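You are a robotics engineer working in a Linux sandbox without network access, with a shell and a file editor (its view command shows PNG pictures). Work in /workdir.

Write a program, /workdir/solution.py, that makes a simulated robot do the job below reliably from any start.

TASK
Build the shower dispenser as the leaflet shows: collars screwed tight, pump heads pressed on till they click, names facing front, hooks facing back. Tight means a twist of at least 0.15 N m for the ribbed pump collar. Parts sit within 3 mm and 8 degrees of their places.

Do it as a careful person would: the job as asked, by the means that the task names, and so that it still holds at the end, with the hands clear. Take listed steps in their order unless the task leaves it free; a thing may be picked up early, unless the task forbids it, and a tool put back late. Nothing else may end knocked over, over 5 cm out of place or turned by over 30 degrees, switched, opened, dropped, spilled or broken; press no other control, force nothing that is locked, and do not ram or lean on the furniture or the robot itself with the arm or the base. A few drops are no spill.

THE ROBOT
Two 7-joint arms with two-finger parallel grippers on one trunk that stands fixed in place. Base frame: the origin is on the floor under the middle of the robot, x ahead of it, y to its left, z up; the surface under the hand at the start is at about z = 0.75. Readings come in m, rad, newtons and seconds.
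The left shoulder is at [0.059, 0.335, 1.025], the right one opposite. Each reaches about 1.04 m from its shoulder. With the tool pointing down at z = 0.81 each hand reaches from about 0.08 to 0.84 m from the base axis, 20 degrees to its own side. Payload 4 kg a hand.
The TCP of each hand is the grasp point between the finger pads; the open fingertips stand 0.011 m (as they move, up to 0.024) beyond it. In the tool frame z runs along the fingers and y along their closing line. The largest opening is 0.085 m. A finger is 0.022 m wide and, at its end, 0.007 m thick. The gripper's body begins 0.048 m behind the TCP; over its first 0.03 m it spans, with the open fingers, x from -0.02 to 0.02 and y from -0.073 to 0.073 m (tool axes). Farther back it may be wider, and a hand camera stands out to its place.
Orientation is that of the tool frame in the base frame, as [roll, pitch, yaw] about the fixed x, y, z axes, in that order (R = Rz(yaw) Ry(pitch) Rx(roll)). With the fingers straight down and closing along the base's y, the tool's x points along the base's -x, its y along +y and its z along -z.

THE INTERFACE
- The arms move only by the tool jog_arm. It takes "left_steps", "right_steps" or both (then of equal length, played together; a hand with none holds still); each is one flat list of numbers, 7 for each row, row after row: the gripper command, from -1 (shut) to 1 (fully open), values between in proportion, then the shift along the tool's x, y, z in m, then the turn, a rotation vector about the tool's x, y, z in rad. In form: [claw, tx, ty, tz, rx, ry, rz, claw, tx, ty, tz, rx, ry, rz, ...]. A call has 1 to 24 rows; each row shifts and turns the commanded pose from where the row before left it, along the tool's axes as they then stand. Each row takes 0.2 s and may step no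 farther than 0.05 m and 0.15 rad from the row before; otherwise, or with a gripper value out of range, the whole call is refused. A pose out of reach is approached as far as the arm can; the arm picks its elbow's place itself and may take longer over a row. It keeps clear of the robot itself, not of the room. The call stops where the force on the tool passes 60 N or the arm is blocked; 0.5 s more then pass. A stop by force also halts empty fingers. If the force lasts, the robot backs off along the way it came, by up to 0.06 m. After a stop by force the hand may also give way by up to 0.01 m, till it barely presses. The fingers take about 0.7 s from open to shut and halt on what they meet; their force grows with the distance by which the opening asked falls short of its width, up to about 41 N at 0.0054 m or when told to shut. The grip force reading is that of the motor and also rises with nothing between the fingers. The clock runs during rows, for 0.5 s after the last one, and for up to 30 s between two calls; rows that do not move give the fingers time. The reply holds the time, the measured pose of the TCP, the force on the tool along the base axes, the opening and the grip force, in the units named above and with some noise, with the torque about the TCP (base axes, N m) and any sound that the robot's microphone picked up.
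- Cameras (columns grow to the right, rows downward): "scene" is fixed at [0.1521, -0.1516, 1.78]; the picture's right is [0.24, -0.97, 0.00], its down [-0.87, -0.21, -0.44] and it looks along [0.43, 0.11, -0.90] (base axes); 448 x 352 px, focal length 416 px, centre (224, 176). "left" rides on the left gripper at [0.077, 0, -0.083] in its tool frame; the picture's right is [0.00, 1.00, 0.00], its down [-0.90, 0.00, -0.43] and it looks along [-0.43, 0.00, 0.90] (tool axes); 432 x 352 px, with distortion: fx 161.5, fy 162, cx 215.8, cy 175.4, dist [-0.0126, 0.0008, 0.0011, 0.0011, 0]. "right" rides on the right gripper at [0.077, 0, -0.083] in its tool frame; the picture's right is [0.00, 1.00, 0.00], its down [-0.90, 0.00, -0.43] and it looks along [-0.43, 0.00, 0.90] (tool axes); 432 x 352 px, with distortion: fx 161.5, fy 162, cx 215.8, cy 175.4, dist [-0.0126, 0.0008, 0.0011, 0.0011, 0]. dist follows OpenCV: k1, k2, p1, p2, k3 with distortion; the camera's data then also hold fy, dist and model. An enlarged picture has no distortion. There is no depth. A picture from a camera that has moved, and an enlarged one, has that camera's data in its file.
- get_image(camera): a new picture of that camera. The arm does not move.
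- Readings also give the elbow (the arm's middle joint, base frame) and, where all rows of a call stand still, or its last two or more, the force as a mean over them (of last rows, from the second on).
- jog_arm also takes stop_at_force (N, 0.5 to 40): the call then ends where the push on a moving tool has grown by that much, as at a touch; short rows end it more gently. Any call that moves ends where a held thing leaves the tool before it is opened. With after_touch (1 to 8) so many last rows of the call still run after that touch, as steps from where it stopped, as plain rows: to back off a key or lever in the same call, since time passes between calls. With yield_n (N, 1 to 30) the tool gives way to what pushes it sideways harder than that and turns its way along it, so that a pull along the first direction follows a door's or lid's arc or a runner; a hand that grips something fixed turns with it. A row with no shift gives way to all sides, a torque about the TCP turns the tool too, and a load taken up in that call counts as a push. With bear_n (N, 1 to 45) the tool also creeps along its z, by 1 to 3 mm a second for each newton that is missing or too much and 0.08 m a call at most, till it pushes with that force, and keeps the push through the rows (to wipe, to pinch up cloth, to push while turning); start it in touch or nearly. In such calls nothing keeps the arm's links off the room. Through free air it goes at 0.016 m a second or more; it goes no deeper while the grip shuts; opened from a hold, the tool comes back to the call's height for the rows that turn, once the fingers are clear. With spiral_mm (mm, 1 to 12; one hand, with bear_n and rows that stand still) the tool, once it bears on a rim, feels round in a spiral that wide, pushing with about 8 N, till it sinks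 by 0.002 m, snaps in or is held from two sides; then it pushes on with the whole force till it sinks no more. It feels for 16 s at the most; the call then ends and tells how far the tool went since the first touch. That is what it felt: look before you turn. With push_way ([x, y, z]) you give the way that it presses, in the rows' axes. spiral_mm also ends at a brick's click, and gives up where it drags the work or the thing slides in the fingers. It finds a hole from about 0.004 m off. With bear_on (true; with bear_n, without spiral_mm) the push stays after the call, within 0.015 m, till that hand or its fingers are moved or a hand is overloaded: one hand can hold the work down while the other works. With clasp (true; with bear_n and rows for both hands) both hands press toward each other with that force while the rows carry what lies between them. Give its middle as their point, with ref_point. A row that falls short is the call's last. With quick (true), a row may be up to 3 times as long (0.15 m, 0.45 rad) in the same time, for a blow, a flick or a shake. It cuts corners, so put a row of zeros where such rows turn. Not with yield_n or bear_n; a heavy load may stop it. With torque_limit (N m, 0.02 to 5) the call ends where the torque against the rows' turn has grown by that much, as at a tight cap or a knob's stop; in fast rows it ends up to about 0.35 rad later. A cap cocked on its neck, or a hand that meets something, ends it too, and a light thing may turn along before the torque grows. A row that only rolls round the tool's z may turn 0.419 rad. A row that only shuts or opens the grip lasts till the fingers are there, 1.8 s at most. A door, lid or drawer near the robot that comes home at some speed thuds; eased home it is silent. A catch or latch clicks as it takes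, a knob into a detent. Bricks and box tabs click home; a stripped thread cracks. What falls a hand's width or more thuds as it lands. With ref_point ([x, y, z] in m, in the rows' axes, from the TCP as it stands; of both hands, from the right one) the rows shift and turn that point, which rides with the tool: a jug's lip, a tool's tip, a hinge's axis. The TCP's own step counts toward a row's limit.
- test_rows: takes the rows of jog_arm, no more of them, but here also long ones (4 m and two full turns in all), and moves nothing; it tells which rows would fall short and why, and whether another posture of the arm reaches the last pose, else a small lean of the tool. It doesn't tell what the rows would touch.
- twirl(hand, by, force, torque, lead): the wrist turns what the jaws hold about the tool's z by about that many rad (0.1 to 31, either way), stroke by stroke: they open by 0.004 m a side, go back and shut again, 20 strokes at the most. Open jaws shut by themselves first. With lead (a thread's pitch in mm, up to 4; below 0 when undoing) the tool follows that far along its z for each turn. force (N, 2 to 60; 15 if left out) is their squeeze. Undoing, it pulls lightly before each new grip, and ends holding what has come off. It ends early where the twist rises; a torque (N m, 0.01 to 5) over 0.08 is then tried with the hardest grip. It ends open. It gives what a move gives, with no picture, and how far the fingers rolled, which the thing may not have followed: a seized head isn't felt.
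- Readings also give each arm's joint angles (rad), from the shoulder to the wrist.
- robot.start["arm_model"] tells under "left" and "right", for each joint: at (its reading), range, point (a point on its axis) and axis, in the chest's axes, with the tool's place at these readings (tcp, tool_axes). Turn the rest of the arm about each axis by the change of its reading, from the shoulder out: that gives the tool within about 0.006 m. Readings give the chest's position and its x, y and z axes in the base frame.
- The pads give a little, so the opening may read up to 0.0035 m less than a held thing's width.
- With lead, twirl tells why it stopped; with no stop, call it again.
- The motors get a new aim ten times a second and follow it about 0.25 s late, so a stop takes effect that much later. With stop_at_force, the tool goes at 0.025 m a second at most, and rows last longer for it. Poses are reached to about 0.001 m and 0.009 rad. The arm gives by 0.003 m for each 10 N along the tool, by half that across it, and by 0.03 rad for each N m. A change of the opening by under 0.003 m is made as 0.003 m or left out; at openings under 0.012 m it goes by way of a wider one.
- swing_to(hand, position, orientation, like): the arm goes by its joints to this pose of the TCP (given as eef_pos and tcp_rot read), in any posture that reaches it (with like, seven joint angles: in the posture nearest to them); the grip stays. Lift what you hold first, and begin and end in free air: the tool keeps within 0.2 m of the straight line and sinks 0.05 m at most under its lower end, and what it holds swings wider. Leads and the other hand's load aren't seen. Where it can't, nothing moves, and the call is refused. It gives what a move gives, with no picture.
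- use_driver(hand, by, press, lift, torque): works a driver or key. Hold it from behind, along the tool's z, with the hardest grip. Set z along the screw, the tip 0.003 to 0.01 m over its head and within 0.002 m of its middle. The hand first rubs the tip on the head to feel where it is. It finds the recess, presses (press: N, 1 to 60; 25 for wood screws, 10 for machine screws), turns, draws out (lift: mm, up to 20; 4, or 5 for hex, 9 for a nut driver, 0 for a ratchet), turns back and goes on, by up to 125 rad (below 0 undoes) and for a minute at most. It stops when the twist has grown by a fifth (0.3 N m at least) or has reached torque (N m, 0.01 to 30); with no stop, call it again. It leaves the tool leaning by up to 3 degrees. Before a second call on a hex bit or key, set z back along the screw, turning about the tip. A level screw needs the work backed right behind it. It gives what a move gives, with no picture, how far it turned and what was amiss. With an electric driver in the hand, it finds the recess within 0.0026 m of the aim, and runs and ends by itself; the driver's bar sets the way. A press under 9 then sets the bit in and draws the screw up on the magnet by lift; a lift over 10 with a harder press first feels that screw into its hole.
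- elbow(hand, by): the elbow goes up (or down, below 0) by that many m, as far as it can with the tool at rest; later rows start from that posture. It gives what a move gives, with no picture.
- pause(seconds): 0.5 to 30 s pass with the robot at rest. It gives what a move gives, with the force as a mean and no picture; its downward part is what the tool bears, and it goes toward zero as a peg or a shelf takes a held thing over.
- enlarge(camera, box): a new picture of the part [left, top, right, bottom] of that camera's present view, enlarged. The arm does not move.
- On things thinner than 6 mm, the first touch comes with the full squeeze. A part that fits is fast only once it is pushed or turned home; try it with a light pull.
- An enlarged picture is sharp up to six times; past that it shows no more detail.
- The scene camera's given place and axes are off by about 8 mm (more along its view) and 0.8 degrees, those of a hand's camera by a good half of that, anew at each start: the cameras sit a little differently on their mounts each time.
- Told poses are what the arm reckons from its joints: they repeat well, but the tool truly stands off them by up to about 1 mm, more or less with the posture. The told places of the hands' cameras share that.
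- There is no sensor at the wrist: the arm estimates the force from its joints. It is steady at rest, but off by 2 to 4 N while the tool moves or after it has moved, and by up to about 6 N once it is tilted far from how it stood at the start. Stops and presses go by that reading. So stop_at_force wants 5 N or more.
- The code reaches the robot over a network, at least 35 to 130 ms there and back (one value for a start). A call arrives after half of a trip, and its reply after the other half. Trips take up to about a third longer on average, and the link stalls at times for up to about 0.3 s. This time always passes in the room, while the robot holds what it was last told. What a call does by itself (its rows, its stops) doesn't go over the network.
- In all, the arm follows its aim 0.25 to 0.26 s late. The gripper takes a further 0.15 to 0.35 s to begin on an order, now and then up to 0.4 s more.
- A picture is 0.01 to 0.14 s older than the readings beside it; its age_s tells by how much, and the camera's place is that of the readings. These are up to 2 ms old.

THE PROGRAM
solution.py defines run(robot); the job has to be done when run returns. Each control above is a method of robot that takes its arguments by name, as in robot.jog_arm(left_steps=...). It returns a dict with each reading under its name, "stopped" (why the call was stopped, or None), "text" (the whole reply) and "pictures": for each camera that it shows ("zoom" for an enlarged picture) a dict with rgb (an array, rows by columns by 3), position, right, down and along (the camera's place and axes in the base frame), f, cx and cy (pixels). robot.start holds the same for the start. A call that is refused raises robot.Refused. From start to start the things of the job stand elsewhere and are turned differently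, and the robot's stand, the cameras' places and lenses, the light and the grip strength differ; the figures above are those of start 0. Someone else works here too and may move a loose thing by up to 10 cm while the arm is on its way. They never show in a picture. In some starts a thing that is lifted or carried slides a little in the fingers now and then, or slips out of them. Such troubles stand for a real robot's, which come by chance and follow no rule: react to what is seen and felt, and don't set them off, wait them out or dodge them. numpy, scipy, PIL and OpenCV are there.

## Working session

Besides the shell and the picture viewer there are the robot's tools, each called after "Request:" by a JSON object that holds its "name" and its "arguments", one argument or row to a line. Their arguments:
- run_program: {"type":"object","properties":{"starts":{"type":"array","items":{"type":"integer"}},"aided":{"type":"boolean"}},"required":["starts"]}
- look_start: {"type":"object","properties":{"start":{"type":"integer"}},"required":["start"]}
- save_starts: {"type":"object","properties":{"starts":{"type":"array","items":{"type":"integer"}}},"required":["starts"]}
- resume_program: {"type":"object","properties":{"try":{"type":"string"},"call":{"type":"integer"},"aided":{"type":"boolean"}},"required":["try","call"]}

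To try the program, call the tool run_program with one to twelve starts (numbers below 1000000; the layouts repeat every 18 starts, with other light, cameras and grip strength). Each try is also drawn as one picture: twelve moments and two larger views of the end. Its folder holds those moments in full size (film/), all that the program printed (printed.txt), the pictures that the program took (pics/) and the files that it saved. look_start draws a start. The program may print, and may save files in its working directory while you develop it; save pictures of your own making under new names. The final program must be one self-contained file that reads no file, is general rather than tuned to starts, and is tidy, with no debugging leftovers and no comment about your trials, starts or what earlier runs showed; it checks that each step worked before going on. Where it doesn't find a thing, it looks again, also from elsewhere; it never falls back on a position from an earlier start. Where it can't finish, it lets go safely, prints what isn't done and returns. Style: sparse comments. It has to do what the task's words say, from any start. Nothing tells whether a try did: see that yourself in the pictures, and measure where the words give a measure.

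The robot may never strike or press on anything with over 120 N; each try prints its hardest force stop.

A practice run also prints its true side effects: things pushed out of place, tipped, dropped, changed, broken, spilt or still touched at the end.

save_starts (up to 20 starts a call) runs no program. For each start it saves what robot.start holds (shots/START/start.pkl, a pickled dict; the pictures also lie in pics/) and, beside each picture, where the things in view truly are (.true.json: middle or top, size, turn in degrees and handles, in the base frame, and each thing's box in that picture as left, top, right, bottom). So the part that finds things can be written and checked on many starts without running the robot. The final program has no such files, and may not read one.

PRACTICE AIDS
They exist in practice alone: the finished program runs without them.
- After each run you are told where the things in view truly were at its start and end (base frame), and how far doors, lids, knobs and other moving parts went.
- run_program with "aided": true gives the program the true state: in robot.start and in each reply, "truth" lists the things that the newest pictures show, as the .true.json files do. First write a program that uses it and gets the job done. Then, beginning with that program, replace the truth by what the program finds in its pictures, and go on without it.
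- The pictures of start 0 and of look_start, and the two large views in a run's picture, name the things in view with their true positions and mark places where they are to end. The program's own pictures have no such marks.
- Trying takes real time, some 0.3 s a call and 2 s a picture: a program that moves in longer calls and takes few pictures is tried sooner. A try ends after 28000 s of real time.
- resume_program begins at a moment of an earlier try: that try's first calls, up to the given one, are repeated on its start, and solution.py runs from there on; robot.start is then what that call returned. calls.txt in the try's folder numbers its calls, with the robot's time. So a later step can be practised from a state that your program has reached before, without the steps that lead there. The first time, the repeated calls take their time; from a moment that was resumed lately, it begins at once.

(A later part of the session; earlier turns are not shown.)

```bash
cd /workdir && sed -n 1,380p src/e_job.py
```

```text
SLANTS = (0, 40, 90, 140, 180)  # of the grasps, from the part's top
THREAD = 2.55 * WHOLE  # how far a collar turns before it meets its seat
STEPS = ([(kind, column) for kind in (PLATES, BOTTLES, SEALS) for column in (-1, 0, 1)]
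         + [(kind, column) for kind in (PUMPS, COLLARS, HEADS) for column in (1, 0, -1)] + [(HOOKS, 1), (HOOKS, -1)])


def corners(centre, half):
    return np.asarray(centre) + np.array(list(itertools.product((-1, 1), repeat=3))) * half


def spun(pose, angle):
    return pose @ frame(axes=turn(Z * angle))


def lowest(shape, pose):
    return apply(pose, shape.cloud)[:, 2].min()


def alike(pose, other):
    off = inverse(pose) @ other
    return np.linalg.norm(off[:3, 3]) < 0.015 and np.linalg.norm(turn_vector(off[:3, :3])) < 35 * DEG


def gap_between(shape, pose, other, at):
    relative = inverse(pose) @ at
    return min(shape.gap(apply(relative, other.cloud)).min(), other.gap(apply(inverse(relative), shape.cloud)).min())


class Job:
    def __init__(self, robot):
        self.link = Link(robot)
        self.left, self.right = Hand(self.link, "left"), Hand(self.link, "right")
        self.steps, self.order, self.site = list(STEPS), None, None
        self.parts = []
        self.vacant = []  # (kind, pose) for each emptied holder
        self.misses = []  # parts that weren't where they had been seen
        self.blocked = []  # poses that a hand couldn't get to

    def hand_for(self, kind):
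        return self.left if kind in (PLATES, BOTTLES, SEALS) else self.right

    def colour_for(self, kind, column):
        return self.order[1 - column] if kind in (PLATES, BOTTLES) else None

    def loose(self, kind, colour):
        return [p for p in self.parts if p.kind is kind and p.colour == colour and not p.seated]

    def bottles_near(self, part):
        return [p for p in self.parts if p.kind is BOTTLES and p is not part and not p.seated
                and np.linalg.norm(p.middle - part.middle) < 0.15]

    def fitted(self, kind, column):
        return next((p for p in self.parts if p.seated and p.kind is kind and p.column == column), None)

    # Getting about

    def level(self, hand):
        return hand.base[2, 3] - BASE_HEIGHT

    def obstacles(self, hand, *but):
        holders = [(kind.stored.holder, shifted(pose, -kind.stored.height * Z)) for kind, pose in self.vacant]
        return ([(p.kind.shape, p.pose) for p in self.parts if p not in but] + holders
                + [(BASE, hand.base), (SHEET, self.site @ SHEET_IN_BASE)])

    def clearance(self, hand, shape, pose, *but):
        """The room round a shape, up to 30 mm."""
        cloud = apply(pose, shape.cloud)
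        near = [(other, at) for other, at in self.obstacles(hand, *but)
                if cdist(cloud, apply(at, other.middle[None])).min() < other.radius + 0.04]
        return min([0.03] + [gap_between(shape, pose, *thing) for thing in near])

    def skyline(self, hand):
        """A function that tells how high things stand within 25 mm of given points."""
        def cells(points):
            return tuple(np.clip((points[:, :2] + (0, 1)) / (5 * MM), 0, 399).astype(int).T)

        things = np.vstack([apply(at, shape.cloud) for shape, at in self.obstacles(hand)])
        heights = np.full((400, 400), self.level(hand) + (0 if hand.part else 0.134))
        np.maximum.at(heights, cells(things), things[:, 2])
        heights = cv2.dilate(heights, cv2.getStructuringElement(cv2.MORPH_ELLIPSE, (11, 11)))
        return lambda points: heights[cells(points)]

    def travel(self, hand, target):
        """Across, over whatever stands near the way. A load goes low, beside things and away from the table's edge."""
        start, middle, level, skyline = hand.aim, hand.base[0, 3], self.level(hand), self.skyline(hand)
        load = apply(hand.hold, hand.part.kind.shape.cloud) if hand.part else np.zeros((1, 3))
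        points, step = np.vstack([gripper(hand.opening).cloud, load]), 0.025 if hand.part else 0.04
        turning = np.linalg.norm(turn_vector(start[:3, :3].T @ target[:3, :3])) > 0.6
        lanes = [np.minimum((start[0, 3], target[0, 3]), middle + 0.14 if turning else np.inf)]
        if hand.part:
            lanes += [(middle + x, middle + x) for x in np.arange(-0.1, 0.13, 0.02)]
        routes = []
        for first, second in lanes:
            bends = [frame([x, pose[1, 3], start[2, 3]], pose[:3, :3])
                     for x, pose in ((first, start), (second, target), (target[0, 3], target))]
            poses = [start] + hand.path(bends, step)
            needs = [(skyline(apply(pose, points)) - points @ pose[2, :3]).max() + 0.018 for pose in poses]
            heights = np.maximum.accumulate(needs + [-1])[1:].clip(min(start[2, 3], target[2, 3]))
            poses = [shifted(pose, (height - pose[2, 3]) * Z) for pose, height in zip(poses, heights)]
            loads = [apply(pose, load) for pose in poses]
            risk = sum(1 + (at[:, 2].min() - level) / 0.04 + 2 * (skyline(at).max() > level + 5 * MM)
                       + 3 * (at[:, 0].mean() - (at[:, 2].max() - level) < middle - 0.17) for at in loads)
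            routes.append((risk, poses))
        poses = min(routes, key=lambda route: route[0])[1]
        hand.go(*(hand.within_reach(pose, 8 * MM) for pose in (*poses, target)), step=1.2 * step)

    def park(self, hand):
        self.travel(hand, hand.easy(self.site[:3, 3] + [-0.06, hand.side * 0.33, 0.22]))

    # Finding the base, the order and the parts

    def find_base(self, hand):
        """Gives both hands a rough pose of the base."""
        level = 0.76
        for attempt in range(4):
            view = hand.look(corners([0.56, hand.pose[1, 3] - hand.side * 0.2, level], [0.15, 0.32, 0]))
            guesses = candidates(BASE, Rest(34), level, [view], (0.36, -0.4), (0.76, 0.4), grid=5 * MM,
                                 yaws=np.arange(-30, 31, 3) * DEG, tile=0.2)
            quality, pose = best_of([(0, None)] + [base_near(guess, view) for _, guess in guesses[:6]])
            if quality > 0.7:
                self.site = self.left.base = self.right.base = frame(pose[:3, 3], turn(Z * heading(pose)))
                return
            hand.go(downward([0.5 + 0.05 * attempt, hand.side * (0.2 - 0.05 * attempt), 1.05]))
        raise Trouble("the base isn't found")

    def calibrate(self, hand):
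        """Finds the base and the camera's mount together, from round the base and a touch on its top."""
        views, seen, yaw, hand.mount[:] = [], [], heading(hand.base), 0
        for place, twist in (((0.02, 0, 0.12), HALF), ((0.02, 0, 0.12), QUARTER), ((0.02, 0, 0.12), 0),
                             ((0.07, -0.06, 0.07), 0), ((0.07, 0.06, 0.07), 0)):
            target = downward(apply(hand.base, place), yaw + hand.side * twist)
            hand.go(hand.within_reach(target, 0.015)) if twist < HALF else self.travel(hand, target)
            view = hand.look(apply(hand.base, BASE.cloud), 15 * MM)
            quality, pose = base_near(hand.base, view)
            if quality < 0.7:
                raise Lost("the base isn't where it was")
            views.append(view)
            seen.append(apply(inverse(view.camera) @ pose, BASE.cloud[::10]))

        def misfit(x):
            wanted = apply(frame(x[6:9], turn(Z * x[9])), BASE.cloud[::10])
            gaps = [apply(v.told @ frame(x[:3], turn(x[3:6])), p) - wanted for v, p in zip(views, seen)]
            return np.r_[np.ravel(gaps) / MM, x[:3] / (4 * MM), x[3:6] / 0.01]

        x = least_squares(misfit, np.r_[hand.mount, hand.base[:3, 3], yaw], x_scale=MM).x
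        hand.mount[:], hand.base = x[:6], frame(x[6:9], turn(Z * x[9]))
        hand.grip(0)
        hand.go(*(downward(apply(hand.base, [-0.012, 0.11 * hand.side, z]), yaw) for z in (0.075, 0.055)))
        if not hand.feel(-0.055 * Z, 5):
            raise Lost("the base isn't felt")
        rise = hand.pose[2, 3] - finger_reach(0) + 0.2 * MM - hand.base[2, 3]
        hand.go(shifted(hand.aim, 0.06 * Z))
        hand.mount[:3] += rise * views[0].told[2, :3]
        hand.base = fit(BASE, shifted(hand.base, rise * Z), views, [2 * MM, 2 * MM, 0, 0, 0, 0.01], reach=2 * MM,
                        mount_spread=[2 * MM] * 3 + [0.01] * 3)
        if support(BASE, hand.base, views) < 0.7:
            raise Lost("the pictures of the base don't agree")
        hand.sight_pads()

    def take_bearings(self, hand):
        for _ in range(3):
            try:
                self.calibrate(hand)
            except Lost as lost:
                print(f"Looking again, as {lost}.")
                hand.aim = hand.pose
                hand.grip(0.085)
                self.park(hand)
                self.find_base(hand)
                continue
            self.site = hand.base
            for other in (self.left, self.right):
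                if not other.mount.any() or np.linalg.norm((other.base - hand.base)[:3, 3]) > 5 * MM:
                    other.base = hand.base
            return
        raise Trouble(f"the {hand.name} camera can't be calibrated")

    def base_in_view(self, hand, span):
        """The quality and the pose of the base in a new picture, sought within the span of where it was."""
        def others(pose):
            return [(hand.part.kind.shape, hand.load)] + [(p.kind.shape, pose @ p.in_base)
                                                          for p in self.parts if p.seated]

        def judged(pose):
            pose = fit(BASE, pose, [view], [2 * MM, 2 * MM, 0, 0, 0, 0.02], others=others(pose))
            return support(BASE, pose, [view], others=others(pose)), pose

        view = hand.look(apply(hand.base, BASE.cloud), span - 15 * MM)
        best = judged(hand.base)
        if best[0] < 0.5:
            shifts, poses = square_grid(span, 2 * MM), [spun(hand.base, a * DEG) for a in range(-20, 21)]
            scores = match(BASE, poses, shifts, [view], 1.5 * MM, others=others(hand.base), points_used=150)
            i, k = np.unravel_index(scores.argmax(), scores.shape)
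            moved = judged(shifted(poses[i], shifts[k]))
            if moved[0] > best[0] + 0.07:
                return moved
        return best

    def check_base(self, hand):
        """The base stands loose, so it is looked at before each part goes on. True if it is about where it was."""
        quality, pose = self.base_in_view(hand, 0.03)
        near = quality > 0.38
        if not near:
            hand.go(hand.within_reach(shifted(hand.aim, 0.07 * Z), 8 * MM))
            quality, pose = self.base_in_view(hand, 0.12)
            if quality < 0.38:
                raise Lost("the base isn't seen")
        move = pose @ inverse(hand.base)
        near &= np.linalg.norm(apply(pose, BASE.cloud) - apply(hand.base, BASE.cloud), axis=1).max() < 10 * MM
        self.left.base, self.right.base = move @ self.left.base, move @ self.right.base
        for part in self.parts:
            if part.seated:
                part.pose = hand.base @ part.in_base
        return near

    def read_leaflet(self, hand):
        """The colours from left to right, by the largest drawing that shows the three side by side."""
        for aside, height in ((-0.06, 0.15), (0.04, 0.18), (-0.14, 0.2)):
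            lean = turn(Z * heading(hand.base)) @ turn(-0.5 * Y) @ DOWN
            self.travel(hand, frame(apply(hand.base, [0.06, aside, height]), lean))
            view = hand.look(apply(hand.base, corners([0.21, 0, 0], [0.03, 0.22, 0.04])))
            blobs = []
            for colour in COLOURS:
                mask = np.uint8(view.tint(colour, 0.65 * COLOURS[colour][2]))
                _, _, stats, centres = cv2.connectedComponentsWithStats(mask)
                blobs.append([(colour, c, max(s[2:4])) for s, c in zip(stats[1:], centres[1:]) if s[4] > 30])
            rows = []
            for three in itertools.product(*blobs):
                names, centres, sizes = zip(*sorted(three, key=lambda blob: -blob[1][0]))
                size, (first, second) = np.mean(sizes), np.diff(centres, axis=0)
                if (np.ptp(sizes) < 0.3 * size and np.linalg.norm(first - second) < 0.3 * size
                        and size < -first[0] < 2 * size and abs(first[1]) < 0.5 * size):
                    rows.append((size, names))
            if rows:
                return max(rows)[1]
        raise Trouble("the leaflet can't be read")

    def side_of(self, hand, inner):
        """The corners of the hand's stretch of the table, from `inner` beside the base's middle outward."""
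        ends = self.site[:2, 3] + [[-0.19, hand.side * inner], [0.27, hand.side * 0.57]]
        return ends.min(0), ends.max(0)

    def overview(self, hand, low, high, height):
        """Pictures from above that show each place between two corners from several sides."""
        views, level, (inner, outer) = [], self.level(hand), self.side_of(hand, -0.1)
        count = np.maximum(2, np.round((high - low) / 0.15)).astype(int)
        for i, k in itertools.product(*map(range, count)):
            x, y = low + (high - low) * (np.array([i, count[1] - 1 - k if i % 2 else k]) + 0.5) / count
            place = np.clip([x + 0.03, y], inner, outer - [0.11, 0])
            self.travel(hand, hand.easy(np.r_[place, level + height]))
            if hand.claw < 1:
                hand.grip(0.085)
            views.append(hand.look(corners([x, y, level], [0.13, 0.16, 0]), 0))
        return views

    def needed(self, kind, colour):
        return sum(k is kind and self.colour_for(k, column) == colour for k, column in self.steps)

    def times_missed(self, part):
        return sum(p.kind is part.kind and np.linalg.norm(p.middle - part.middle) < 0.01 for p in self.misses)

    def doubt(self, hand, part):
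        """The straight edges of the base, the mat and the table can pass for a part."""
        foot = apply(inverse(hand.base), part.pose[None, :3, 3])
        if part.rest.holder:
            unlikely = BASE.gap(foot)[0] < 0.01 or not -0.125 < foot[0, 0] < 0.16
        else:
            unlikely = part.kind is HOOKS and abs(part.pose[1, 2]) > 0.95 and not -0.14 < foot[0, 0] < 0.16
        return 0.2 * unlikely + 0.1 * self.times_missed(part)

    def survey(self, hand, low, high, height=0.2, lost=None):
        """Checks the hand's loose parts between two corners and seeks the missing. A `lost` kind may lie anyhow."""
        views, level = self.overview(hand, low, high, height), self.level(hand)
        kinds = [k for k in (BOTTLES, PLATES, SEALS, PUMPS, HOOKS, COLLARS, HEADS) if self.hand_for(k) is hand]
        for part in [p for p in self.parts if p.kind in kinds and not p.seated]:
            if (abs(part.middle[:2] - (low + high) / 2) < (high - low) / 2 - 0.02).all():
                again = refined(part.kind, part.rest, level, part.pose, views, part.colour,
                                others=self.obstacles(hand, part))
                part.pose, part.quality = again.pose, again.quality
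                if part.quality < (0.48 if part.kind is lost else 0.33):
                    self.parts.remove(part)
        for kind, colour in itertools.product(kinds, (*self.order, None)):
            count = self.needed(kind, colour) - len(self.loose(kind, colour))
            if count > 0:
                found = spot(kind, level, views, low, high, colour, self.obstacles(hand), kind is lost)
                for part in found:
                    part.quality -= self.doubt(hand, part)
                self.parts += [p for p in sorted(found, key=lambda p: -p.quality)[:count] if p.quality > 0.35]

    def search(self, hand, kind, colour, place, height):
        """Looks round the place, and then over the hand's whole side, till no part of that sort is missing."""
        for low, high in ((place[:2] - 0.14, place[:2] + 0.14), self.side_of(hand, -0.16)):
            self.survey(hand, low, high, height, kind)
            if sum(p.quality > 0.48 for p in self.loose(kind, colour)) >= self.needed(kind, colour):
                return

    # Picking up and setting down

    def grasp_for(self, hand, part, pose, slant, *but):
        """The room round the best grasp of about that slant on the part in that pose, and the grasp."""
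        kind, options = part.kind, []
        grasps = [grasp for grasp in kind.grasps if abs(grasp.slant - slant) <= 10]
        wish = QUARTER if kind is BOTTLES else max(0, hand.least_yaw(pose[:3, 3]) + 0.2)
        for grasp in grasps:
            tool, shape = pose @ grasp.pose, gripper(grasp.width + 12 * MM, 50)
            if (hand.suits(tool) and lowest(shape, tool) > lowest(kind.shape, pose) - 0.5 * MM
                    and not any(alike(tool, other) for other in self.blocked)):
                room = self.clearance(hand, shape, tool, part, *but)
                awkward = abs(hand.side * hand.attitude(tool)[1] - wish) - 3 * tool[2, 0]
                options.append((min(room, 6 * MM) - awkward * MM, room, grasp))
        return best_of(options)[1:] if options else (-1, None)

    def miss(self, part, why):
        self.parts.remove(part)
        self.misses.append(part)
        raise Lost(f"the {part} {why}")

    def look_closely(self, hand, part, must_see=True):
        level, shifts = self.level(hand), square_grid(9 * MM, MM)
        floor, bottles = level + part.rest.hidden, [(BOTTLE, p.pose) for p in self.bottles_near(part)]
        view = hand.look(part.cloud[part.cloud[:, 2] > floor], 12 * MM)
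        scores = match(part.kind.shape, [part.pose], shifts, [view], 0.6 * MM, floor, bottles, 150)
        tries = [refined(part.kind, part.rest, level, shifted(part.pose, shift), [view], part.colour, others=bottles)
                 for shift in (*(3 * MM * way for way in (0 * X, X, -X, Y, -Y)), shifts[scores.argmax()])]
        best = max(tries, key=lambda again: again.quality)
        if best.quality > (0.56 if must_see else 0.48) - 0.08 * self.times_missed(part):
            part.pose, part.quality = best.pose, best.quality
        elif must_see:
            self.miss(part, "isn't where it was")

    def look_from_above(self, hand, part):
        self.travel(hand, hand.easy(part.middle + 0.12 * Z))
        self.look_closely(hand, part)

    def look_in_hand(self, hand, also=()):
        """Finds how the held part sits in the fingers now. Returns the picture."""
        hand.check_grip()
        cloud = apply(hand.load, hand.part.kind.shape.cloud)
        view = hand.look(np.vstack([cloud, cloud - 6 * MM * Z, np.reshape(also, (-1, 3))]))
        if hand.opening > 0.7 * hand.width:
            hand.hold, hand.part.quality = held_pose(hand.part.kind, hand.hold, view)
        return view

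    def pick(self, hand, part, slant=0):
        if slant:
            self.look_from_above(hand, part)
        kind, grasp = part.kind, self.grasp_for(hand, part, part.pose, slant)[1]
        if not grasp:
            self.miss(part, "can't be got at")
        tool, hand.width = part.pose @ grasp.pose, grasp.width
        back = (tool[2, 3] - part.cloud[:, 2].max() - 0.04) / tool[2, 2] * -tool[:3, 2]
        hand.grip(grasp.width + 12 * MM)
        self.travel(hand, shifted(tool, back))
        self.look_closely(hand, part, must_see=not slant)
        tool = part.pose @ grasp.pose
        hand.go(shifted(tool, back - 8 * MM * unit(back)))
        if not hand.feel((tool - hand.aim)[:3, 3], step=5 * MM):
            hand.trim(np.zeros(3), tool[:3, 3], (1, 1, 0.6))
        blocked = np.linalg.norm((hand.pose - tool)[:3, 3]) > (8 if kind is BOTTLES else 3) * MM
        if blocked or not hand.take(soft=kind is SEALS and not part.rest.holder):
            self.blocked += [tool] * int(blocked and self.times_missed(part) > 0)
            hand.go(shifted(hand.aim, back))
            self.miss(part, "isn't gripped")
        self.parts.remove(part)
        hand.part, hand.hold = part, inverse(hand.pose) @ part.pose
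        hand.hold[1, 3] -= apply(hand.hold, grasp.pose[:3, 3])[1]
        way = Z
        if part.rest.holder:
            way = part.pose[:3, 2]
            foot = apply(part.pose, Z * part.rest.hidden / 2)[:2]
            self.vacant.append((kind, frame([*foot, self.level(hand) + part.rest.height], turn(Z * heading(part.pose)))))
        lift = 0.04 if kind is PLATES and part.rest.holder else max(0.012, part.rest.hidden + 0.008)
        hand.go(shifted(hand.aim, lift * way), step=8 * MM)
        view = self.look_in_hand(hand)
        if not slant and angle_between(hand.hold[:3, 2], grasp.pose[2, :3]) > 10 * DEG:
            raise Lost(f"the {part} is askew in the fingers")
        if kind is PLATES:
            side, letters = lettering(hand.load, view)
```

```bash
cd /workdir && sed -n 380,760p src/e_job.py
```

```text
            side, letters = lettering(hand.load, view)
            if (side > 0) == (letters is not None):
                hand.hold = spun(hand.hold, HALF)

    def places_for(self, hand, rest, away_from):
        """Poses in which the held part could be left to rest that way."""
        kind = hand.part.kind
        twists = np.arange(0, WHOLE, kind.period or 15 * DEG)
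        if rest.holder:
            holders = [pose for owner, pose in self.vacant if owner is kind]
            if kind in (PLATES, HOOKS):
                holders, twists = [*holders, self.seat_for(hand, *self.steps[0])], (0, HALF)
            return [spun(pose, twist) for pose in holders for twist in twists]
        attitude = min((rest.axes @ turn(Z * twist) for twist in twists),
                       key=lambda axes: (axes @ hand.hold[:3, :3].T)[2, 2])
        turns = [turn(Z * yaw) @ attitude for yaw in np.arange(0, WHOLE, 30 * DEG)]
        poses = []
        for x, y in itertools.product(np.arange(-0.11, 0.13, 0.045), np.arange(0.36, -0.01, -0.045)):
            place = self.site[:3, 3] * [1, 1, 0] + [x, hand.side * y, self.level(hand) + rest.height]
            in_the_way = away_from and (y < 0.2 or np.linalg.norm((place - away_from.middle)[:2]) < 0.12)
            if not in_the_way and self.clearance(hand, SEAL, frame(place)) > 0.02:
                poses += [frame(place - axes @ kind.shape.middle * [1, 1, 0], axes) for axes in turns]
        return poses

    def free_place(self, hand, away_from):
        """A pose and a rest for the held part from which it can be taken again, as near upright as the hold allows."""
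        part, kind, shape = hand.part, hand.part.kind, gripper(hand.width + 12 * MM)
        for rest, slant in ((kind.standing or kind.stored, 0), *((rest, slant) for slant in (40, 90) for rest in kind.lying),
                            (kind.upturned, 140)):
            options = []
            for pose in self.places_for(hand, rest, away_from) if rest else ():
                tool = pose @ inverse(hand.hold)
                fall = self.level(hand) - lowest(shape, tool)
                if fall < 0.012 and hand.suits(tool):
                    room = self.clearance(hand, shape, shifted(tool, max(0, fall) * Z))
                    if not rest.holder:
                        room = min(room, self.clearance(hand, kind.shape, pose) - 5 * MM)
                    far = np.linalg.norm((pose - hand.load)[:2, 3])
                    options.append((room + 0.02 * tool[0, 2] - max(0, fall) - 0.03 * far, room, pose))
            for _, room, pose in sorted(options, key=lambda option: -option[0]):
                if room > 2 * MM and self.grasp_for(hand, part, pose, slant)[0] > 3 * MM:
                    return pose, rest
        raise Trouble(f"there is no room to put the {part} down")

    def put_down(self, hand, away_from=None):
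        part, (pose, rest) = hand.part, self.free_place(hand, away_from)
        depth = part.kind.entry if rest.holder else 0
        self.travel(hand, shifted(pose @ inverse(hand.hold), (depth + 0.022) * Z))
        self.look_in_hand(hand)
        tool = pose @ inverse(hand.hold)
        hand.go(shifted(tool, (max(depth, self.level(hand) - lowest(gripper(hand.opening), tool)) + 6 * MM) * Z))
        if rest.holder:
            self.lower_in(hand, pose)
            self.vacant = [(kind, at) for kind, at in self.vacant if not np.allclose(at[:3, 3], pose[:3, 3])]
            pose = pose @ frame(axes=rest.axes)
        else:
            hand.feel(-0.02 * Z, 5, 1.5 * MM)
        part.pose, part.rest = shifted(pose, (hand.load - pose)[:3, 3] * [1, 1, 0]), rest
        self.parts.append(part)
        hand.let_go()
        hand.go(hand.aim @ frame(-0.07 * Z), step=0.015)

    def find_top(self, hand, plate):
        """The letters lie in a plate's upper half. One that lies on them has most likely fallen forward."""
        self.look_from_above(hand, plate)
        letters = lettering(plate.pose, hand.look(plate.cloud))[1]
        upside_down = plate.pose[0, 2] > 0 if letters is None else letters < PLATE.middle[2]
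        if upside_down:
            plate.pose = plate.pose @ frame(2 * PLATE.middle, turn(X * HALF))

    def drag(self, hand, part):
        """Draws a part that lies too close to something into the open, under the shut fingertips."""
        def room(way):
            gaps = [self.clearance(hand, part.kind.shape, shifted(part.pose, share * way), part) for share in (0.3, 1)]
            return sum(gaps) - 0.1 * abs(part.middle[0] + way[0] - hand.base[0, 3] - 0.02)

        way = max((0.04 * turn(Z * a * DEG)[:, 0] for a in range(0, 360, 20)), key=room)
        heights, shape, options = part.cloud[:, 2], gripper(0), []
        top = np.r_[part.cloud[heights > heights.max() - 2 * MM, :2].mean(0), heights.max()]
        for lean, yaw in itertools.product((0, 0.3, 0.6), np.arange(0, WHOLE, 30 * DEG)):
            axes = turn(lean * np.cross(Z, unit(way))) @ turn(Z * yaw) @ DOWN
            points = shape.cloud @ axes.T
            tool = frame(top - points[points[:, 2] < points[:, 2].min() + MM].mean(0), axes)
            if hand.suits(tool):
                gap = min(self.clearance(hand, shape, shifted(tool, share * way), part) for share in (0, 1))
                options.append((min(gap, 6 * MM) - MM * (lean + 0.2 * abs(hand.attitude(tool)[1])), gap, tool))
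        _, gap, tool = best_of(options) if options else (0, 0, None)
        if gap > 0:
            hand.grip(0)
            self.travel(hand, shifted(tool, 0.015 * Z))
            if hand.feel(-0.025 * Z, 5):
                hand.send(hand.path([shifted(hand.aim, way)], 3 * MM), bear_n=6)
            hand.aim = hand.pose
            hand.go(shifted(hand.aim, 0.05 * Z))

    def moves_for(self, hand, part):
        """Parts to move, each with a slant to take it at, so that this one can be taken from its top."""
        for slant in SLANTS:
            room = self.grasp_for(hand, part, part.pose, slant)[0]
            yield room, part, slant
            for bottle in self.bottles_near(part):
                if self.grasp_for(hand, part, part.pose, slant, bottle)[0] > room + MM:
                    yield from ((self.grasp_for(hand, bottle, bottle.pose, s)[0], bottle, s) for s in SLANTS)

    def make_ready(self, hand, part):
        """Stands the part up, or makes room round it, till it can be taken from its top."""
        if part.kind is PLATES and abs(part.pose[2, 2]) < 0.5:
            self.find_top(hand, part)
        upright = part.rest.holder or part.kind is BOTTLES and part.pose[2, 2] > 0.9
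        for _ in range(5):
            move = next((move for least in ((2 * MM, -2 * MM) if upright or self.times_missed(part) else (2 * MM,))
                         for room, *move in self.moves_for(hand, part) if room > least), None)
            if move == [part, 0]:
                return
            if not move:
                break
            self.pick(hand, *move)
            self.put_down(hand, None if move[0] is part else part)
        if not part.rest.holder:
            self.drag(hand, part)
        self.miss(part, "can't be got at")

    # Fitting

    def seat_for(self, hand, kind, column):
        seat = hand.base @ frame(kind.seat + Y * column * (113 if kind is HOOKS else PITCH) * MM)
        if kind in GOES_ON:
            below = self.fitted(GOES_ON[kind][0], column)
            seat[:2, 3] = apply(below.pose, Z * below.kind.top)[:2]
        return seat

    def tool_over(self, hand, seat, height):
        """The tool's pose that holds its part so high over the point of entry, turned as suits the wrist."""
        kind = hand.part.kind
        wish = hand.side * QUARTER if kind is BOTTLES else 0
        poses = [spun(seat, twist) @ inverse(hand.hold) for twist in np.arange(0, WHOLE, kind.period or DEG)]
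        return shifted(min(poses, key=lambda pose: abs(hand.attitude(pose)[1] - wish)), (kind.entry + height) * Z)

    def aim_at(self, hand, column):
        """Carries the held part over its seat and looks at it and at what it goes on. Returns the seat."""
        kind = hand.part.kind
        aside = 14 * MM * hand.side * Y * (kind is HEADS)  # else the spout hides the pump's stem
        for _ in range(2):
            self.travel(hand, shifted(self.tool_over(hand, self.seat_for(hand, kind, column), 0.028), aside))
            if self.check_base(hand):
                break
        if kind not in GOES_ON:
            self.look_in_hand(hand)
            return self.seat_for(hand, kind, column)
        below = self.fitted(GOES_ON[kind][0], column)
        shape, floor = below.kind.shape, below.pose[2, 3] + GOES_ON[kind][1]
        view = self.look_in_hand(hand, below.cloud[below.cloud[:, 2] > floor])
        load, shifts = [(kind.shape, hand.load)], square_grid(4 * MM, 0.5 * MM)
        scores = match(shape, [below.pose], shifts, [view], 0.3 * MM, floor, load, 150)
        least = 0.3
        for shift, reach in ((0 * X, 2 * MM), (shifts[scores.argmax()], MM)):
            pose = fit(shape, shifted(hand.base @ below.in_base, shift), [view], [MM, MM, 0, 0, 0, 0], reach=reach,
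                       floor=floor, others=load)
            quality = support(shape, pose, [view], floor, load)
            if quality > least:
                least, below.pose = quality + 0.04, pose
        below.in_base = inverse(hand.base) @ below.pose
        return self.seat_for(hand, kind, column)

    def height_over(self, hand, seat):
        return hand.load[2, 3] - seat[2, 3]

    def lower_in(self, hand, seat):
        """Lowers the held part till it is past every rim, trying round about where it meets one."""
        kind, rings = hand.part.kind, [(0, 1), (0.8, 6), (1.6, 10), (2.4, 14)]
        offsets = [r * MM * turn(Z * WHOLE * (k + i / 2) / n)[:, 0] for i, (r, n) in enumerate(rings) for k in range(n)]
        for count, offset in enumerate(offsets):
            hand.trim(hand.hold[:3, 3], seat[:3, 3] + offset)
            hand.feel(-Z * (self.height_over(hand, seat) + 4 * MM))
            if self.height_over(hand, seat) < kind.inside:
                return
            hand.check_grip()
            if count % 6 == 0:
                self.look_in_hand(hand)
                if self.height_over(hand, seat) < kind.inside:
                    return
            hand.send([shifted(hand.aim, Z * max(2.5 * MM, kind.entry - self.height_over(hand, seat)))] * 3)
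        raise Lost(f"the {hand.part} doesn't go in")

    def twist(self, hand, step, rows, torque):
        """Turns the held collar, bearing on it so that the base stays put. True if the torque stopped it."""
        hand.aim = hand.pose
        stopped = hand.send([spun(hand.aim, step * k) for k in range(rows)], bear_n=15, torque_limit=torque)
        hand.aim = hand.pose
        return stopped

    def tighten(self, hand):
        """Turns on in small steps while the twist grows. Returns its reading, which holds about 0.15 N m of friction."""
        torques = [0]
        for count in range(11):
            self.twist(hand, 0.025, 4, 0.8)
            torques.append(hand.reading("ft_torque")[2])
            if np.mean(torques[-2:]) > 0.52 or count >= 3 and max(torques[-2:]) < 0.22:
                break
        return np.mean(torques[-2:])

    def regrip(self, hand):
        """Turns the open hand back. It rises first, since bearing down leaves the arm's aim too low."""
        place = hand.pose
        hand.grip(hand.width + 10 * MM)
        hand.go(shifted(place, 0.015 * Z))
        hand.go(downward(place[:3, 3] + 0.015 * Z), downward(place[:3, 3]), step=5 * MM)
        if not hand.take():
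            raise Trouble("the collar isn't gripped")

    def screw(self, hand, seat):
        turned = 0
        for _ in range(30):
            start = hand.reading("joint angles")[6]
            if start < -1.6:
                self.regrip(hand)
                continue
            stopped = self.twist(hand, 0.18, min(24, int((start + 2.1) / 0.18) + 1), 0.26)
            torque = self.tighten(hand) if stopped else 0
            turned += start - hand.reading("joint angles")[6]
            tight = torque > (0.36 if turned > THREAD else 0.52)
            if tight and (turned > 9 or self.height_over(hand, seat) < 3 * MM):
                return
            if tight:  # it is cocked on its thread
                self.twist(hand, -0.18, 2 + int((2.5 - hand.reading("joint angles")[6]) / 0.18), 1.0)
                turned = 0
        raise Trouble("the collar doesn't get tight")

    def is_home(self, kind, height):
        return height < 2.2 * MM and (kind is not HEADS or "snap" in self.link.heard)

    def press(self, hand, part):
        """Feels the part's top with the shut fingertips and presses it home. Returns how far it stays proud."""
        kind = part.kind
        home = frame(apply(part.pose, Z * kind.top) + finger_reach(0) * Z, turn(Z * hand.attitude(hand.aim)[1]) @ DOWN)

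        def gauge(above):
            hand.go(shifted(home, above * Z))
            hand.feel((home - hand.aim)[:3, 3] - 5 * MM * Z, step=3 * MM)
            return hand.pose[2, 3] - home[2, 3]

        hand.grip(0)
        proud = gauge(kind.entry + 0.012)
        for force in {PUMPS: (40, 50), HEADS: (40, 50)}.get(kind, (15,)):
            if not -2 * MM < proud < kind.inside + 2 * MM:
                break
            hand.push(max(0, proud), force)
            proud = gauge(max(0, proud) + 5 * MM)
            if self.is_home(kind, proud):
                break
        hand.go(shifted(home, (max(0, proud) + 0.02) * Z))
        return proud

    def inspect(self, hand, part):
        """Whether the part is seen in its seat."""
        kind, seat = part.kind, part.pose
        floor = seat[2, 3] + kind.hidden
        view = hand.look(part.cloud[part.cloud[:, 2] > floor])
        spread = [MM, MM, 0.2 * MM, 0.005, 0.02 if kind is HOOKS else 0.002, 0.03 if kind.period else 0]
        leans = [seat @ frame(axes=turn(Y * a * DEG)) for a in ((0, 1.5, 3) if kind is HOOKS else (0,))]
        poses = [fit(kind.shape, pose, [view], spread, floor=floor, pivot=seat[:3, 3]) for pose in leans]
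        part.quality, pose = best_of((support(kind.shape, pose, [view], floor), pose) for pose in poses)
        if part.quality < 0.45 or np.linalg.norm(pose[:3, 3] - seat[:3, 3]) > 2.5 * MM:
            return False
        part.pose, part.in_base = pose, inverse(hand.base) @ pose
        return True

    def leave_perched(self, hand, part, height):
        part.pose, part.in_base = shifted(part.pose, height * Z), None
        part.rest = Rest((part.pose[2, 3] - self.level(hand)) / MM, period=part.kind.period, play=5)

    def put(self, hand, column):
        """Fits the held part and checks it. False if it is left loose over its seat, to be taken again."""
        part, kind = hand.part, hand.part.kind
        seat, fell, self.link.heard = self.seat_for(hand, kind, column), False, ""
        try:
            seat = self.aim_at(hand, column)
            hand.go(self.tool_over(hand, seat, 6 * MM), step=0.012)
            self.lower_in(hand, seat)
        except Slipped:
            fell = True
            if np.linalg.norm((hand.load - seat)[:2, 3]) > 0.02:
                raise
        hand.part, part.pose, part.column, part.in_base = None, seat, column, inverse(hand.base) @ seat
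        self.parts.append(part)
        if kind is COLLARS and not fell:
            self.screw(hand, seat)
        for force in () if fell else {PUMPS: (30, 40), HEADS: (30,), SEALS: (), COLLARS: ()}.get(kind, (14,)):
            if self.height_over(hand, seat) > 2 * MM:
                hand.push(0 if kind is HEADS else self.height_over(hand, seat), force)
        home = not fell and self.is_home(kind, self.height_over(hand, seat))
        hand.let_go()
        hand.go(shifted(hand.aim, Z * max(0, part.cloud[:, 2].max() + 0.045 - hand.aim[2, 3])), step=0.015)
        if fell and kind in (COLLARS, HEADS):
            self.leave_perched(hand, part, 7 * MM)
            return False
        if kind is COLLARS or home and kind is not SEALS and self.inspect(hand, part):
            return True
        proud = self.press(hand, part)
        if proud < -2 * MM:
            self.miss(part, "isn't in its seat")
        if proud > 2.5 * MM and kind is PUMPS:
            raise Trouble("a pump is stuck above its seat")
        if proud > 2.5 * MM:
            self.leave_perched(hand, part, proud)
            return False
        self.inspect(hand, part)
        return True

    def free_hand(self, hand):
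        hand.aim = hand.pose
        if hand.part:
            self.put_down(hand)
        elif hand.claw < 1:
            hand.let_go()

    def mount_part(self, hand, kind, column):
        colour, mishap = self.colour_for(kind, column), None
        for attempt in range(9):
            try:
                if mishap is not None:
                    self.free_hand(hand)
                    self.search(hand, kind, colour, mishap, 0.19 + 0.015 * (attempt % 4))
                    mishap = None
                if not self.loose(kind, colour):
                    raise Lost(f"no {kind.name} is found")
                part = min(self.loose(kind, colour), key=lambda p: abs(p.middle[1] - hand.base[1, 3]))
                self.make_ready(hand, part)
                self.pick(hand, part)
                if self.put(hand, column):
                    return
            except Lost as lost:
                if self.fitted(kind, column):
                    raise
                print(f"Looking again, as {lost}.")
                mishap = hand.pose[:3, 3]
        raise Trouble(f"a {kind.name} can't be fitted")

    def build(self):
        left, right = self.left, self.right
        self.find_base(right)
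        self.park(left)
        self.take_bearings(right)
        self.order = self.read_leaflet(right)
        self.survey(right, *self.side_of(right, 0.11))
        self.park(right)
        self.take_bearings(left)
        self.survey(left, *self.side_of(left, 0.11))
        hand = left
        while self.steps:
            kind, column = self.steps[0]
            if self.hand_for(kind) is not hand:
                self.park(hand)
                hand = self.hand_for(kind)
            self.mount_part(hand, kind, column)
            del self.steps[0]
        self.park(hand)

    def give_up(self):
        """Puts down what is held and draws the hands clear."""
        for hand in (self.left, self.right) if self.site is not None else ():
            try:
                self.free_hand(hand)
                self.park(hand)
            except (Trouble, self.link.robot.Refused) as trouble:
                print(f"The {hand.name} hand isn't clear, as {trouble}.")


def run(robot):
    job = Job(robot)
    try:
        job.build()
    except (Trouble, robot.Refused) as trouble:
        places = {1: "left", 0: "middle", -1: "right"}
        print(f"Stopped, as {trouble}. Not done:",
              ", ".join(f"the {places[column]} {kind.name}" for kind, column in job.steps) or "clearing the hands")
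        job.give_up()
```

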